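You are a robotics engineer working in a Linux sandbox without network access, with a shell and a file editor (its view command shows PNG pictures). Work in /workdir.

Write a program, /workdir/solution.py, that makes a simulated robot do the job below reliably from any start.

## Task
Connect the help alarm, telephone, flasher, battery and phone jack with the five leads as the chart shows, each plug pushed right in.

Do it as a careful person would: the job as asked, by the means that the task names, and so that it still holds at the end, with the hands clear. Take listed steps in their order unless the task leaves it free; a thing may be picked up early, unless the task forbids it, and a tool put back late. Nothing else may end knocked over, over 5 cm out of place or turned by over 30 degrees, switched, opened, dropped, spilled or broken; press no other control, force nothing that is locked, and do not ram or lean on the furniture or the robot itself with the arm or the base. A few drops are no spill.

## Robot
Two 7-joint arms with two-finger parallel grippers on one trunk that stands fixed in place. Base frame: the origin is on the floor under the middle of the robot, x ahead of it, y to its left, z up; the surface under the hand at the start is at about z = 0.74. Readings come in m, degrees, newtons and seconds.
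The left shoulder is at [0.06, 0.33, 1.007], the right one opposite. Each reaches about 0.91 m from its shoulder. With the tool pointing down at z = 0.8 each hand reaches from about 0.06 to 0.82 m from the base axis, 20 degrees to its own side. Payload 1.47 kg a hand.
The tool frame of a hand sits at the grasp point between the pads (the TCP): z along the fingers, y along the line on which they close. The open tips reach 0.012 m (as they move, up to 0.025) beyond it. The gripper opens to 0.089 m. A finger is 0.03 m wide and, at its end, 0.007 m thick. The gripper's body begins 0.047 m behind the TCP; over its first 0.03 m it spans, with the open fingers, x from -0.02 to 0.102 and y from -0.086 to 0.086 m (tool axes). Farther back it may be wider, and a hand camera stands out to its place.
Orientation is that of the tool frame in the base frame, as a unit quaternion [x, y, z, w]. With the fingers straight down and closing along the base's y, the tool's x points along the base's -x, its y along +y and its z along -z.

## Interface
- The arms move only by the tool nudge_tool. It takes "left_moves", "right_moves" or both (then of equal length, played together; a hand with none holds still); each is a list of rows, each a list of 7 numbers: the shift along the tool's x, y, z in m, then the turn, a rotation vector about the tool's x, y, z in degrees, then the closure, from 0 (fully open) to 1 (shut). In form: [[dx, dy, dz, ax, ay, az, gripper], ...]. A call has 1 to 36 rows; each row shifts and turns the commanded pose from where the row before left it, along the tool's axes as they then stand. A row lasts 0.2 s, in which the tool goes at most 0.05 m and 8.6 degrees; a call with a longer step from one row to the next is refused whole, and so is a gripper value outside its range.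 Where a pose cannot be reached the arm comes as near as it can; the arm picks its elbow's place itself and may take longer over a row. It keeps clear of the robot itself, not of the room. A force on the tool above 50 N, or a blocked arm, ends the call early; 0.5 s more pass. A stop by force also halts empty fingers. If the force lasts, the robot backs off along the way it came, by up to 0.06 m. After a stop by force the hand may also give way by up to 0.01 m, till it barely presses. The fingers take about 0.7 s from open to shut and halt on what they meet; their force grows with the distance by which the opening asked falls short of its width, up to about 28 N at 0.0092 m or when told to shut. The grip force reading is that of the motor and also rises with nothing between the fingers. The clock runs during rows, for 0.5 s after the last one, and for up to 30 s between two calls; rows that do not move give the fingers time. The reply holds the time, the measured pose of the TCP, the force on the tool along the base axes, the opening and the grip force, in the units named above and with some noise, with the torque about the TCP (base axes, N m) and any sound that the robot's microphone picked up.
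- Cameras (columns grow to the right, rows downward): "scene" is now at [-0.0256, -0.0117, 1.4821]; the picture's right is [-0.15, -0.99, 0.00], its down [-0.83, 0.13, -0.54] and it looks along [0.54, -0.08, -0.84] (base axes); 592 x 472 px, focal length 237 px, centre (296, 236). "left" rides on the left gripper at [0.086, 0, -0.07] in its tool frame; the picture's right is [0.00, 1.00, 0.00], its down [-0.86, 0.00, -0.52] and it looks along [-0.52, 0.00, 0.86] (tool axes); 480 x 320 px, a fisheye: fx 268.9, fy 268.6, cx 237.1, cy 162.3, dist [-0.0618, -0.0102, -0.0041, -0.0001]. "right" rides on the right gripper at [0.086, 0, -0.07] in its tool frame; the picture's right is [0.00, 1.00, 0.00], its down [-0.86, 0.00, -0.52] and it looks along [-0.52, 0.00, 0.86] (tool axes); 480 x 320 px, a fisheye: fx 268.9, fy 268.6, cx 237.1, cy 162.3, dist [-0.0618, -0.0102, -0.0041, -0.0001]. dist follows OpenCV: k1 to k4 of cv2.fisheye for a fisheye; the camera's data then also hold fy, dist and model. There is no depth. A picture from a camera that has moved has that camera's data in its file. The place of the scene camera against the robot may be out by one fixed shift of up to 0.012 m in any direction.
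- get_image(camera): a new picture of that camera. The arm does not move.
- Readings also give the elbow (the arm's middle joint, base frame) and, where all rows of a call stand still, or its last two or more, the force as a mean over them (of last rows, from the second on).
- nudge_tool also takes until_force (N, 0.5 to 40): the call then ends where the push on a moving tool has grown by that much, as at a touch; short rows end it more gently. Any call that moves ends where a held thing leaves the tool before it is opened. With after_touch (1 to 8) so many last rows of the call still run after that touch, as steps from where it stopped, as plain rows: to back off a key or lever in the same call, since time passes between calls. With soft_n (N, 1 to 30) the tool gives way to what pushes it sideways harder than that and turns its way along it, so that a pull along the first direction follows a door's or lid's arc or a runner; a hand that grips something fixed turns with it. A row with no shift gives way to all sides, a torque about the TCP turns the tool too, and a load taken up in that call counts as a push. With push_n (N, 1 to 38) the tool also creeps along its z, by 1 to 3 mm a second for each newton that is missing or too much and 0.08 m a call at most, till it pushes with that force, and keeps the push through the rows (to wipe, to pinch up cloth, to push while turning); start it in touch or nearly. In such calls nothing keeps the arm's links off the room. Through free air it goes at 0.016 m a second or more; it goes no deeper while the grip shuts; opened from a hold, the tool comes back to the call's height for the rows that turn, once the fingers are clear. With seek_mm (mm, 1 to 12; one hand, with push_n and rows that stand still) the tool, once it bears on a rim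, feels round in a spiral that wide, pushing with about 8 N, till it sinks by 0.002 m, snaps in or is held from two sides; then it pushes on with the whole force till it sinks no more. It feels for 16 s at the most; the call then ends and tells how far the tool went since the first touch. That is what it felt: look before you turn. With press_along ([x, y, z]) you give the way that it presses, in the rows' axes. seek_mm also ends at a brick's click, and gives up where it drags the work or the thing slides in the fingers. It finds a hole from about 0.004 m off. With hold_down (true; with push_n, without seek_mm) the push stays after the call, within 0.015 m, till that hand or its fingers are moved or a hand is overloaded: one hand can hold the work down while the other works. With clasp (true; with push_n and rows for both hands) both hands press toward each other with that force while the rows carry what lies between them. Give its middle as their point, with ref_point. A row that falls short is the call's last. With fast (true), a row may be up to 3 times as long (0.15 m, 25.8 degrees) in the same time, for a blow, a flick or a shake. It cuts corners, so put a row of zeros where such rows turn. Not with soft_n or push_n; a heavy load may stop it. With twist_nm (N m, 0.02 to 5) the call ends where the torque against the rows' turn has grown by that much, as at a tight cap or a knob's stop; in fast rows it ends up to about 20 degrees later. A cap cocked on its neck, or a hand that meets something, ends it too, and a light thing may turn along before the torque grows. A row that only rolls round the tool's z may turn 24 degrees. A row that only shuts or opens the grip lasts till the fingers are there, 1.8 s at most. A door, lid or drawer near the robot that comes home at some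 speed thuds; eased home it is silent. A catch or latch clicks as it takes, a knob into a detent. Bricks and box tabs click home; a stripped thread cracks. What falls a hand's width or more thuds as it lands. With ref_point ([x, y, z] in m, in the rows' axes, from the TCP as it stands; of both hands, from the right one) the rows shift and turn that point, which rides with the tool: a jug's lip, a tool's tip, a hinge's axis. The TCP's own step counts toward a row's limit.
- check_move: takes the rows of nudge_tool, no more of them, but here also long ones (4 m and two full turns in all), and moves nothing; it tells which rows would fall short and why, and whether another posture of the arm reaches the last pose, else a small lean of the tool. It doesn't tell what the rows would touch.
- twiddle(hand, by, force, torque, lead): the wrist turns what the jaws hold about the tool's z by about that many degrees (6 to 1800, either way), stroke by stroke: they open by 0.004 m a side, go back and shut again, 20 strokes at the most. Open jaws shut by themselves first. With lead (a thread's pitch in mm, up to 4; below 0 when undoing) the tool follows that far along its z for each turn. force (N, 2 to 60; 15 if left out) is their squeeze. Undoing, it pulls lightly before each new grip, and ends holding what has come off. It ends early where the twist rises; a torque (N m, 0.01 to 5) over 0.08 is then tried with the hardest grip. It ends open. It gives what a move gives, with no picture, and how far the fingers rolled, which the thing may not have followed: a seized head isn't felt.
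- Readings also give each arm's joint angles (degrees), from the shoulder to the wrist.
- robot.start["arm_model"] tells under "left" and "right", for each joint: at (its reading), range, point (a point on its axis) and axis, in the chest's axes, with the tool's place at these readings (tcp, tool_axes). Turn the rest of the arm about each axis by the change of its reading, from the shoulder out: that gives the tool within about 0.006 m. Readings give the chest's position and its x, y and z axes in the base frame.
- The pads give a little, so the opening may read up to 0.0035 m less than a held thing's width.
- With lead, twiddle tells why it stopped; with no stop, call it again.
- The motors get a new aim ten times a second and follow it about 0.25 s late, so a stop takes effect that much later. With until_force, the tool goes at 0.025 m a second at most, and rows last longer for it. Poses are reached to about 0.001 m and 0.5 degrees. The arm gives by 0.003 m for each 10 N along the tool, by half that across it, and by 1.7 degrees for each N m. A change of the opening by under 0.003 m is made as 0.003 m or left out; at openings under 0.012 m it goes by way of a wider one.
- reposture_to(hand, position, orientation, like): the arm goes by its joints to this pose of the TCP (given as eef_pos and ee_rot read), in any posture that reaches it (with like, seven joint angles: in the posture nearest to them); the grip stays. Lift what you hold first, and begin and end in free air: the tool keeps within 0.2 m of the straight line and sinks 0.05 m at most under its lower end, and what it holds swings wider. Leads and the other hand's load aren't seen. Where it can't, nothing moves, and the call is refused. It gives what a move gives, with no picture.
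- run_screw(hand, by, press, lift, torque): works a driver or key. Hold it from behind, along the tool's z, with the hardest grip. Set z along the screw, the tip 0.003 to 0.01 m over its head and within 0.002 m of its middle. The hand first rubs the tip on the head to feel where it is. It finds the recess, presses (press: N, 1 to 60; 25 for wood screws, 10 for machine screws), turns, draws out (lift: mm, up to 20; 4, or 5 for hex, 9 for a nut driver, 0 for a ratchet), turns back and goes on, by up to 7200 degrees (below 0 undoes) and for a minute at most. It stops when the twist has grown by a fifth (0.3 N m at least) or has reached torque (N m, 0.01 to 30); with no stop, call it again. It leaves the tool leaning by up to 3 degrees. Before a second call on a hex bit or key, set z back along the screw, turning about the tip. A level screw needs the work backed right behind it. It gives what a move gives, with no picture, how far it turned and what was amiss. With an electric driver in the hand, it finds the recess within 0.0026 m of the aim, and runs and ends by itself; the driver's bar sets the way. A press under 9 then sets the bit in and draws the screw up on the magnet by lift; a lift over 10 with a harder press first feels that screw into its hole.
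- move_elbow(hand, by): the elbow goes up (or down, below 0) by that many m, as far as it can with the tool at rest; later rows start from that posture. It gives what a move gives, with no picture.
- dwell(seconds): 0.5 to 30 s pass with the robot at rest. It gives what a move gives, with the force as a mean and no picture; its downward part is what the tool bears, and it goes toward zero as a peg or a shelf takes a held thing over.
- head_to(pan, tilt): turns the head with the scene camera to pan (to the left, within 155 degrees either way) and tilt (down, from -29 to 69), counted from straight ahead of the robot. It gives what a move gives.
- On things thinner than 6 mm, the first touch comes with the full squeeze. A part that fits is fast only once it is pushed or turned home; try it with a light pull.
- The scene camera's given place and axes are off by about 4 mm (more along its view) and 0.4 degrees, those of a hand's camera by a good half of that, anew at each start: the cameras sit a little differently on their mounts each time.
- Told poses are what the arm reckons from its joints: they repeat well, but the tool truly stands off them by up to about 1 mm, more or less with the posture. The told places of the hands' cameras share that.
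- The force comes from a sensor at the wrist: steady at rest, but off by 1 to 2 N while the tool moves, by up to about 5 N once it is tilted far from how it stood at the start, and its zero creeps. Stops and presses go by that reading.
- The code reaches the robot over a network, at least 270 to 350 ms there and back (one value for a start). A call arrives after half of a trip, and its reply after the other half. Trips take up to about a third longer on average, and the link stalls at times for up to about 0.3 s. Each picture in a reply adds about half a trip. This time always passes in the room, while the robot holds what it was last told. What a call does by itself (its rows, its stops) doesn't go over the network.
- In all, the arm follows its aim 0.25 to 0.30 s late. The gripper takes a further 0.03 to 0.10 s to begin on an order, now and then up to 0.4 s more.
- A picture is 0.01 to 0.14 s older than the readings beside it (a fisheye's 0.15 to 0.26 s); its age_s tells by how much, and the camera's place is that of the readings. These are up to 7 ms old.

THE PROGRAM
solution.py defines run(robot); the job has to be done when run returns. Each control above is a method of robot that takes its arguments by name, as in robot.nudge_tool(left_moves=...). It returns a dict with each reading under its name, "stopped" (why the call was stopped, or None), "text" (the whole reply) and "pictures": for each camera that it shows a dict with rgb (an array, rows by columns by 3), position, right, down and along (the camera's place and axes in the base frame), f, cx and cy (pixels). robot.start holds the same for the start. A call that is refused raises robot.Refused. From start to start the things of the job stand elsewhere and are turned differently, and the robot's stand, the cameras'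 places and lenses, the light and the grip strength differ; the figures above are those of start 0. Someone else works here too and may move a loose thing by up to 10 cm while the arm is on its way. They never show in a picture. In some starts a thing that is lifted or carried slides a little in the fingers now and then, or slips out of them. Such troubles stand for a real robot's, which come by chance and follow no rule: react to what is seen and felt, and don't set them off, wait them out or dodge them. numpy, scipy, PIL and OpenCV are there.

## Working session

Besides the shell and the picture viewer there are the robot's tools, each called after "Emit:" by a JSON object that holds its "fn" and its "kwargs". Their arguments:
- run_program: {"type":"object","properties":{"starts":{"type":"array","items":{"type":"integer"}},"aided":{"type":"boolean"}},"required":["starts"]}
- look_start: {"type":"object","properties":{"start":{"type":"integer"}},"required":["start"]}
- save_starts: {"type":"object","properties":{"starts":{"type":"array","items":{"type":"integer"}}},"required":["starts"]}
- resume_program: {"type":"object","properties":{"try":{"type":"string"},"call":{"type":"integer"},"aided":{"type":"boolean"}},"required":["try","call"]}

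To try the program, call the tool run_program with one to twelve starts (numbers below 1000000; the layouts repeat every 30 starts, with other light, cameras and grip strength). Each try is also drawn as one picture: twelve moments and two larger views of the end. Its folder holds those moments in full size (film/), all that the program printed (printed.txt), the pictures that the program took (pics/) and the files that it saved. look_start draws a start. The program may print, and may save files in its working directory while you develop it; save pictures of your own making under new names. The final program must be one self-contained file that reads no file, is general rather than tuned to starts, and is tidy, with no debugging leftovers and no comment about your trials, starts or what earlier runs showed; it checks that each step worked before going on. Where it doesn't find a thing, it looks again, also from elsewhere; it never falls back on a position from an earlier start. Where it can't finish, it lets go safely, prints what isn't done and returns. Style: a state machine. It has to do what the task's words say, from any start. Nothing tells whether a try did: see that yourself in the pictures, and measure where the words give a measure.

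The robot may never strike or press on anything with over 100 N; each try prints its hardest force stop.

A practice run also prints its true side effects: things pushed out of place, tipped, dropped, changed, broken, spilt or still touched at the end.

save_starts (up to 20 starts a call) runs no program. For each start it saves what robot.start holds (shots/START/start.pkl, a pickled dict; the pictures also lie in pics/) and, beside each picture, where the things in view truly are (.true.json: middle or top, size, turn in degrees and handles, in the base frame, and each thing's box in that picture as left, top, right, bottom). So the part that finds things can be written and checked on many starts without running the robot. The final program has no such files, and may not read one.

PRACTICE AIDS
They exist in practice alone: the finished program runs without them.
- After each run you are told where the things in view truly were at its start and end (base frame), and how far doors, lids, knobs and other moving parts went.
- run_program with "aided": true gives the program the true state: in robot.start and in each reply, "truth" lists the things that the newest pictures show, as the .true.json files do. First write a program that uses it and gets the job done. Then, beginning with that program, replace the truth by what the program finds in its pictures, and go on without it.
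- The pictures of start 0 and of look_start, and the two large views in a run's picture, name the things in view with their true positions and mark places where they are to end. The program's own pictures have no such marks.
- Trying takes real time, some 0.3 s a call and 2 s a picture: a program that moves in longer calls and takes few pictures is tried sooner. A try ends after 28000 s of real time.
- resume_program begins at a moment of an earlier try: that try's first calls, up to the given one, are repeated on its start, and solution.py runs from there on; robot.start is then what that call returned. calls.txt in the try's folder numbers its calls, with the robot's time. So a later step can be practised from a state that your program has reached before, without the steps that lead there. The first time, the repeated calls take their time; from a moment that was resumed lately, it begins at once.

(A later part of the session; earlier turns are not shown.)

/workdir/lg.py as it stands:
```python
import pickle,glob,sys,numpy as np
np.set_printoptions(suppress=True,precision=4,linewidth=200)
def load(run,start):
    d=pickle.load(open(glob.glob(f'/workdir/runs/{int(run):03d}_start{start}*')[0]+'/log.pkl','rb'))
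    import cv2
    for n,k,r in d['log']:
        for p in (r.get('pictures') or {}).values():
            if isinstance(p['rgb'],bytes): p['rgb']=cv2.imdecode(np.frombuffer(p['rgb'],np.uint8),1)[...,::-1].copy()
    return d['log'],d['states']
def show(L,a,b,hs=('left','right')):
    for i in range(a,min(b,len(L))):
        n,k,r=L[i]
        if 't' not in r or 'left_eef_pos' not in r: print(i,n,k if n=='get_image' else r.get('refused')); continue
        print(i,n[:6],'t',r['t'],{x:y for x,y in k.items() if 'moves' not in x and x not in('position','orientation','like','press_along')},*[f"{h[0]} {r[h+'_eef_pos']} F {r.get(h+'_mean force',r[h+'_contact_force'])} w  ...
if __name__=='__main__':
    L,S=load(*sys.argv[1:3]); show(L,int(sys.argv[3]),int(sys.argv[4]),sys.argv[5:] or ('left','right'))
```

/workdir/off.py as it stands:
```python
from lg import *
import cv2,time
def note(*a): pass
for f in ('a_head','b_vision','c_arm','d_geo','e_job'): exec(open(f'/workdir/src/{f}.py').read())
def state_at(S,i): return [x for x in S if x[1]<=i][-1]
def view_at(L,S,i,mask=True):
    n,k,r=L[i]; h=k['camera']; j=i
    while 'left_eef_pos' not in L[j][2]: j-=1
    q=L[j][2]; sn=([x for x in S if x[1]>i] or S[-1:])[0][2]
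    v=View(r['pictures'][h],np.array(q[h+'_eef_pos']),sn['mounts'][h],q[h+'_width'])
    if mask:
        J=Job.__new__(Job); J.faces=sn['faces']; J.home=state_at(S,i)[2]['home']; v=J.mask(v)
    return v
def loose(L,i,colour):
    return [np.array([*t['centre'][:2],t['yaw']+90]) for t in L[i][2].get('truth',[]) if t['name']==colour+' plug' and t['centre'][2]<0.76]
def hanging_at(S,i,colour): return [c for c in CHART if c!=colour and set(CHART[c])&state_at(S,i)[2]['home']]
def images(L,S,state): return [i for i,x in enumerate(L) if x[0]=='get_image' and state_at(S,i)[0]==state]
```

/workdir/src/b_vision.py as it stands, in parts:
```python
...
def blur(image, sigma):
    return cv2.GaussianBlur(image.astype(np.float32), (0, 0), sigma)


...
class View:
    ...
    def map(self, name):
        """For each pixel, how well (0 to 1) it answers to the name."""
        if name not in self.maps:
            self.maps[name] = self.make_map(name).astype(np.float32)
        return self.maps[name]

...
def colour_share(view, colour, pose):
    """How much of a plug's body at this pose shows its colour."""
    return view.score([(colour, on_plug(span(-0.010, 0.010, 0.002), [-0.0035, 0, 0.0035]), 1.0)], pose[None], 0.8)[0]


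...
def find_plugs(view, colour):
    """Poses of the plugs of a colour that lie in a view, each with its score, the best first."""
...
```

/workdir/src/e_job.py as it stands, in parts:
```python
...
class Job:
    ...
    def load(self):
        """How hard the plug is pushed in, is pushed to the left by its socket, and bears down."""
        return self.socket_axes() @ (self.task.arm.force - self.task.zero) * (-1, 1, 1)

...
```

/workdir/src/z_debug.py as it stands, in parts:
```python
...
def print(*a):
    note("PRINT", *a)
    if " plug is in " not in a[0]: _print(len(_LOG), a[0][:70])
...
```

View /workdir/v/a.png

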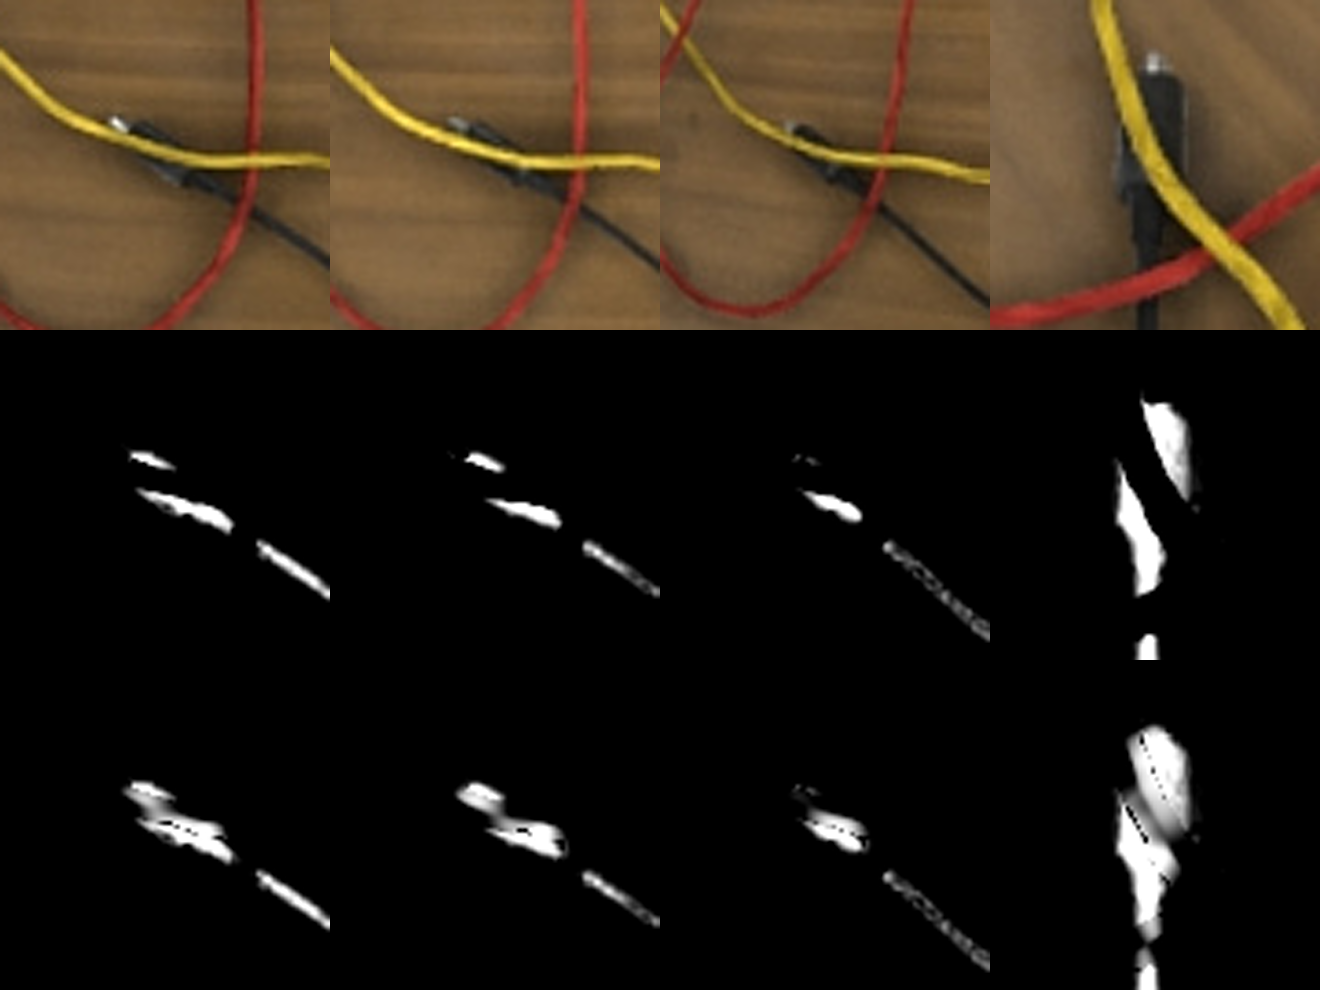

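```bash
cd /workdir; cat > ev24.py <<'EOF'
from off import *
L,S=load(28,158); true=np.array([0.479,-0.124,66.])
V=[(i,view_at(L,S,i)) for i in (396,399,404,407,677,781,784,789)]
for th,s1,t2,s2 in ((0.4,1.0,0.15,2.2),(0.4,1.0,0.03,2.2),(0.2,1.0,0.1,2.2),(0.2,1.3,0.05,2.8),(0.4,1.5,0.05,3.0)):
    def without(self, colours):
        cords = blur(np.max([0 * self.seen, *map(self.map, colours)], 0) > th, s1) > t2
        paint = ~cords * self.seen
        beside = blur(self.tone * paint[..., None], s2) / (blur(paint, s2) + 1e-3)[..., None]
        painted = copy(self)
        painted.tone, painted.maps = np.where(cords[..., None], beside, self.tone), {"not wood": self.map("not wood")}
        return painted
    out=[]
    for i,v in V:
        w=without(v,hanging_at(S,i,'black')); F=find_plugs(w,'black')
        out.append('%.2f/%.2f'%(max([s for p,s in F if np.linalg.norm(p[:2]-true[:2])<0.02],default=0),max([s for p,s in F if np.linalg.norm(p[:2]-true[:2])>=0.02 and colour_share(v,'black',p)>0.15],default=0)))
    print(th,s1,t2,s2,*out)
EOF
python3 ev24.py;  python3 sbk.py 28 151 140 143 127 130 148 132 154 120 133 134 | cut -c1-330
```

```text
0.4 1.0 0.15 2.2 0.47/0.00 0.09/0.00 0.24/0.55 0.00/0.64 0.48/0.00 0.33/0.00 0.14/0.65 0.13/0.20
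0.4 1.0 0.03 2.2 0.81/0.00 0.00/0.00 0.08/0.47 0.00/0.64 0.78/0.00 0.42/0.00 0.17/0.67 0.58/0.13
0.2 1.0 0.1 2.2 0.61/0.00 0.12/0.00 0.34/0.00 0.18/0.41 0.81/0.00 0.50/0.00 0.29/0.72 0.02/0.00
0.2 1.3 0.05 2.8 0.00/0.19 0.00/0.13 0.22/0.01 0.00/0.44 0.74/0.00 0.20/0.00 0.34/0.25 0.45/0.00
0.4 1.5 0.05 3.0 0.42/0.00 0.00/0.11 0.18/0.61 0.00/0.65 0.69/0.00 0.33/0.00 0.00/0.64 0.47/0.07
===== 151
123 yellow/hel r (0.559 -0.375 -8)>(0.487 -0.108 6) H[[00:18,20:17,25:26,88:61,72:210,36:278,48:313,60:312]] L-25/4.4 *129 LAND: something lies beside the ye
264 yellow/hel r (0.558 -0.376 -13)>(0.488 -0.109 6) H[[00:22,20:14,88:0,72:88,25:89,36:223,60:281,48:306]] L-88/-0.4 G2.8 LAY
292 yellow/hel r (0.419 -0.177 4)> [179 117 238 69 42 33 265 91 168 245 125 235 99] 296 yellow/hel r (0.414 -0.176 4)>(0.472 -0.110 6) H[[00:19,60:0,48:11,72:4,88:0,36:67,20:78,25:39]] L0/0.3 G14.0 *306 CARRY: the right hand did not get 
319 yellow/hel l (0.435 -0.163 2)> [65 37 93 28 27 34 105 96 171 108 130 110 225] L13/-0.3 G12.7 *335 CARRY: the left hand did not get w
434 blue/tel l (0.372 0.338 75)>(0.443 0.245 12) [2 2 2 1 0 0 1 0 0 0 0 0 1] L0/0.1 G15.3 LAY
455 grey/pho r (0.457 0.188 15)>(0.457 0.188 -20) [2 5 0 5 5 5 0 3 0 0 0 0 0] L0/-0.3 G15.3 LAY
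===== 140
74 yellow/hel r (0.519 -0.246 -7)>(0.517 -0.174 13) [0 0 0 0 0 0 0 0 0 0 0 0 0] L0/0.2 G12.9 LAY
95 red/bat r (0.490 -0.066 21)>(0.493 -0.119 8) [0 0 0 0 0 0 0 0 0 0 0 0 0] L0/0.1 G12.9 LAY
116 black/bat l (0.398 -0.150 72)>(0.509 -0.234 8) [67 144 24 150 169 238 14 211 127 6 98 0 1] L54/0.5 G0.0 *129 PICK: the fingers do not hold the 
269 black/bat l (0.370 -0.220 77)>(0.509 -0.234 -20) [13 31 5 42 124 181 0 241 300 0 180 3 0] L-7/0.0 G12.9 LAY
475 grey/pho r (0.472 0.177 6)>(0.472 0.177 -22) [2 0 2 0 0 0 2 0 0 2 0 0 6] L0/0.3 G15.0 LAY
500 grey/pho r (0.469 0.179 1)>(0.469 0.179 -34) [0 0 0 0 0 0 0 0 0 7 0 0 0] L7/-0.1 G15.0 LAY
*524 CHOOSE: no way is seen for the gre 524 grey/pho l (0.470 0.178 -9)>(0.460 0.261 35) [15 23 12 23 22 16 45 8 0 108 0 0 61] L0/-0.1 G14.7 LAY
545 grey/pho r (0.461 0.260 44)>(0.435 0.161 -23) H[[00:0,20:0,25:0,36:10,48:114,88:129,60:227,72:269]] L-25/-0.5 G7.7 LAY
567 grey/pho r (0.440 0.163 -9)>(0.416 0.218 -23) H[[00:0,20:0,25:13,88:136,36:223,72:221,60:239,48:267]] L0/-0.5 G15.0 LAY
589 grey/pho r (0.426 0.223 8)>(0.461 0.242 -22) [332 340 324 349 357 361 299 362 357 265 321 0 26] L-27/-0.7 G15.0 LAY
614 grey/pho r (0.459 0.242 4)>(0.440 0.178 -21) H[[20:0,36:0,48:0,60:0,72:0,00:0,88:0,25:0]] L-36/-0.5 G2.8 LAY
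===== 143
60 yellow/hel r (0.414 -0.333 34)>(0.437 -0.251 24) [0 0 0 0 0 0 0 0 0 0 0 0 0] L0/-0.2 G12.7 LAY
190 black/bat l (0.399 -0.134 56)>(0.433 -0.249 3) [309 278 323 247 221 185 327 196 238 325 203 264 339] 195 black/bat l (0.399 -0.131 60)>(0.433 -0.249 3) H[[00:28,25:32,20:89,88:126,48:226,72:233,60:240,36:299]] L0/-0.4 G12.5 LAY
434 grey/pho r (0.415 0.126 63)>(0.415 0.126 -33) [2 7 0 16 27 79 0 180 308 0 147 200 0] L0/-0.5 G14.9 LAY
457 grey/pho l (0.415 0.126 4)>(0.415 0.126 -44) [0 0 0 0 2 2 0 2 2 5 3 0 20] L26/-0.4 G14.9 LAY
479 grey/pho r (0.413 0.126 -7)>(0.465 0.216 -33) [0 0 0 0 0 0 17 0 0 72 0 0 106] L7/0.1 G14.9 LAY
503 grey/pho l (0.457 0.214 15)>(0.360 0.228 -6) [0 0 0 0 0 0 0 0 0 1 0 0 54] L0/-0.0 G15.1 LAY
524 grey/pho r (0.370 0.240 25)>(0.466 0.195 -32) [0 0 0 0 0 0 0 0 0 0 0 0 60] L13/-0.2 G15.1 LAY
===== 127
119 black/bat l (0.508 -0.137 56)>(0.555 -0.190 -4) [264 340 183 399 425 409 119 318 192 80 68 7 127] L54/0.2 G12.9 LAY
148 yellow/hel r (0.543 -0.182 28)>(0.583 -0.133 -2) [535 569 475 556 479 352 404 218 69 340 105 0 192] 152 yellow/hel r (0.547 -0.181 29)>(0.583 -0.133 -2) H[[25:23,20:33,00:44,36:188,48:187,60:207,72:221,88:226]] L-25/3.1 *159 LAND: something lies beside the ye
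169 red/hel r (0.594 0.025 -24)>(0.528 -0.002 -3) [0 0 0 0 0 0 0 0 0 0 0 0 0] L0/-0.3 G12.9 LAY
192 yellow/hel r (0.545 -0.182 26)>(0.568 -0.112 -2) [429 487 348 511 483 375 253 242 97 191 79 0 11] L-27/-0.4 G12.9 LAY
===== 130
327 grey/pho l (0.506 0.232 7)>(0.526 0.203 6) [0 0 0 0 0 0 0 0 0 0 0 0 0] L0/-0.6 G15.2 LAY
===== 148
8 red/hel l (0.629 0.068 -4)>(0.598 0.142 -11) [0 0 6 0 0 0 40 0 0 101 0 0 20] L0/0.1 G12.7 LAY
30 grey/hel l (0.561 0.149 25)> [304 349 275 431 497 546 259 554 500 252 281 0 340] L54/0.1 *38 LAND: the left hand did not get wh
88 yellow/hel r (0.724 -0.266 -21)>(0.670 -0.197 -11) [0 0 0 0 0 0 0 0 0 0 0 0 0] L0/13.4 *96 LAND: something lies beside the ye
105 yellow/hel r (0.728 -0.266 -20)>(0.668 -0.197 -11) [0 0 0 0 0 0 0 0 0 0 0 0 0] L0/16.4 *111 LAND: something lies beside the ye
151 black/fla r (0.630 -0.085 4)>(0.599 -0.163 40) [43 6 106 0 0 0 166 0 0 223 0 0 170] L13/-0.6 G12.7 LAY
174 black/fla r (0.614 -0.171 12)>(0.653 -0.193 40) [287 268 304 250 213 164 311 103 36 325 0 0 357] L38/-0.2 G12.7 LAY
273 yellow/hel r (0.733 -0.263 -18)>(0.637 -0.039 17) H[[00:0,20:0,25:0,36:0,48:0,60:0,72:0,88:0]] L-36/-0.5 G3.2 LAY
338 red/hel l (0.601 0.062 64)>(0.667 -0.085 17) [314 159 493 60 0 0 673 0 0 774 0 0 676] L19/-0.0 G12.7 LAY
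364 grey/hel l (0.608 -0.057 24)> [269 197 310 149 103 93 306 171 266 306 184 13 113] L54/0.5 G15.2 *377 CARRY: the left hand did not get w !clinging !clinging !clinging !clinging
442 grey/hel l (0.663 -0.003 34)>(0.614 0.102 18) H[[00:1,25:0,20:8,36:8,88:86,48:261,60:396,72:401]] L-25/0.4 G8.1 *452 CARRY: the left hand did not get w !clinging
467 grey/hel l (0.632 0.004 30)> [221 151 281 111 83 65 316 130 240 336 175 164 439] 472 grey/hel r (0.630 0.001 34)>(0.613 0.101 18) H[[00:21,88:47,25:40,20:85,72:157,60:292,48:351,36:359]] L0/0.6 G15.2 *483 CARRY: the right hand did not get 
496 grey/hel l (0.622 0.015 30)> [74 34 142 36 55 87 258 177 299 307 199 24 375] L7/0.4 G15.2 *512 CARRY: the left hand did not get w
===== 132
245 grey/hel r (0.635 -0.004 20)>(0.626 0.048 -15) H[[25:3,48:0,36:8,00:26,20:17,60:16,72:127,88:171]] L-25/0.9 G7.5 LAY
353 grey/pho l (0.628 0.177 27)>(0.680 0.265 -16) [0 0 0 0 0 0 0 0 0 0 0 0 0] L0/0.3 G14.7 LAY
415 grey/pho l (0.669 0.253 28)>(0.697 0.320 -14) [0 0 0 0 0 0 0 0 0 12 0 0 6] L7/-0.2 G14.7 LAY
437 grey/pho l (0.693 0.312 33)>(0.613 0.305 -16) [0 0 0 0 0 0 0 0 0 0 0 0 24] L0/-0.0 G15.3 LAY
458 grey/pho l (0.611 0.302 23)>(0.686 0.281 -14) [10 9 5 9 6 6 4 0 0 1 0 0 23] L-7/0.6 G14.7 LAY
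480 grey/pho l (0.682 0.279 10)>(0.667 0.330 -15) [0 0 0 0 0 0 0 0 0 0 0 0 25] L0/-0.1 G15.3 LAY
501 grey/pho l (0.659 0.322 32)>(0.661 0.247 -15) [0 0 0 0 0 0 0 0 0 0 0 0 31] L7/-0.0 G14.7 LAY
===== 154
84 black/fla r (0.460 -0.123 20)> [292 282 244 255 198 112 163 35 1 108 0 0 129] L38/0.3 G12.9 *96 PICK: the black plug does not lie 
184 black/bat l (0.522 -0.098 61)>(0.559 -0.192 -5) [0 0 0 0 0 0 16 0 0 97 0 0 107] L0/-0.1 G12.9 LAY
253 yellow/hel l (0.465 -0.156 53)> [70 163 28 175 224 275 13 238 137 9 104 0 36] L54/-0.0 *263 PICK: the yellow plug is not betwe
316 yellow/hel l (0.458 -0.200 62)> [150 97 186 67 44 59 197 139 357 186 183 177 215] 321 yellow/hel l (0.460 -0.196 62)>(0.560 -0.110 -7) H[[00:11,20:36,25:74,72:95,36:138,88:135,60:156,48:166]] L0/0.5 G12.9 LAY
431 grey/pho l (0.547 0.199 12)>(0.597 0.259 -7) [0 0 0 0 0 0 0 0 0 0 0 0 0] L0/0.3 G14.7 LAY
===== 120
302 grey/pho r (0.466 0.171 15)>(0.466 0.171 -22) [2 0 2 0 0 0 2 0 0 2 0 0 4] L0/-0.3 G15.2 LAY
327 grey/pho r (0.466 0.170 2)>(0.466 0.170 -33) [0 0 0 0 0 0 0 0 0 3 0 0 3] L7/0.2 G14.9 LAY
351 grey/pho r (0.465 0.169 -2)>(0.489 0.189 -21) [0 0 0 0 0 0 0 0 0 1 0 0 1] L13/0.1 G15.2 LAY
375 grey/pho r (0.486 0.187 6)>(0.451 0.228 -23) [0 0 0 0 0 0 0 0 0 1 0 0 0] L0/-0.6 G15.2 LAY
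398 grey/pho r (0.460 0.234 14)>(0.414 0.144 -23) [232 86 418 29 11 9 597 9 9 678 13 0 472] L19/0.5 G14.9 LAY
===== 133
73 black/bat l (0.492 0.026 91)>(0.615 -0.163 -3) [175 82 248 7 0 0 272 0 0 278 0 0 181] L19/-0.4 G12.8 LAY
314 blue/hel l (0.559 0.276 16)> [175 135 192 93 29 0 185 0 0 149 0 0 155] L26/-0.0 G15.1 *326 PICK: the blue plug does not lie r
===== 134
9 grey/hel l (0.425 0.035 -1)> [196 137 231 105 78 53 248 81 156 258 111 226 273] 14 grey/hel l (0.427 0.035 -5)>(0.535 0.080 -3) H[[00:21,25:25,72:7,88:0,60:34,20:86,48:97,36:179]] L0/0.6 G15.1 LAY
77 red/bat r (0.525 -0.069 0)> [0 0 0 0 0 0 0 0 0 0 0 0 0] L0/0.3 G12.7 BACK_OFF BACK_OFF *126 the red plug is in 12 V of the bat
238 black/bat l (0.410 -0.114 64)>(0.519 -0.232 -2) [96 51 153 28 16 12 210 14 46 259 1 0 139] L38/-0.1 G12.7 LAY
400 grey/pho r (0.448 0.159 40)>(0.485 0.231 -26) [0 0 0 0 0 0 0 0 0 0 0 0 16] L0/0.1 G15.1 LAY
468 grey/pho l (0.490 0.234 3)>(0.489 0.151 -26) [14 20 7 20 20 14 0 6 0 0 0 0 11] L-7/-0.1 G15.1 LAY
490 grey/pho l (0.490 0.155 -26)> [57 11 140 0 0 0 232 1 0 293 6 0 208] L13/-0.4 G14.9 BACK_OFF REGRIP *537 the grey plug is in LINE of the ph
```

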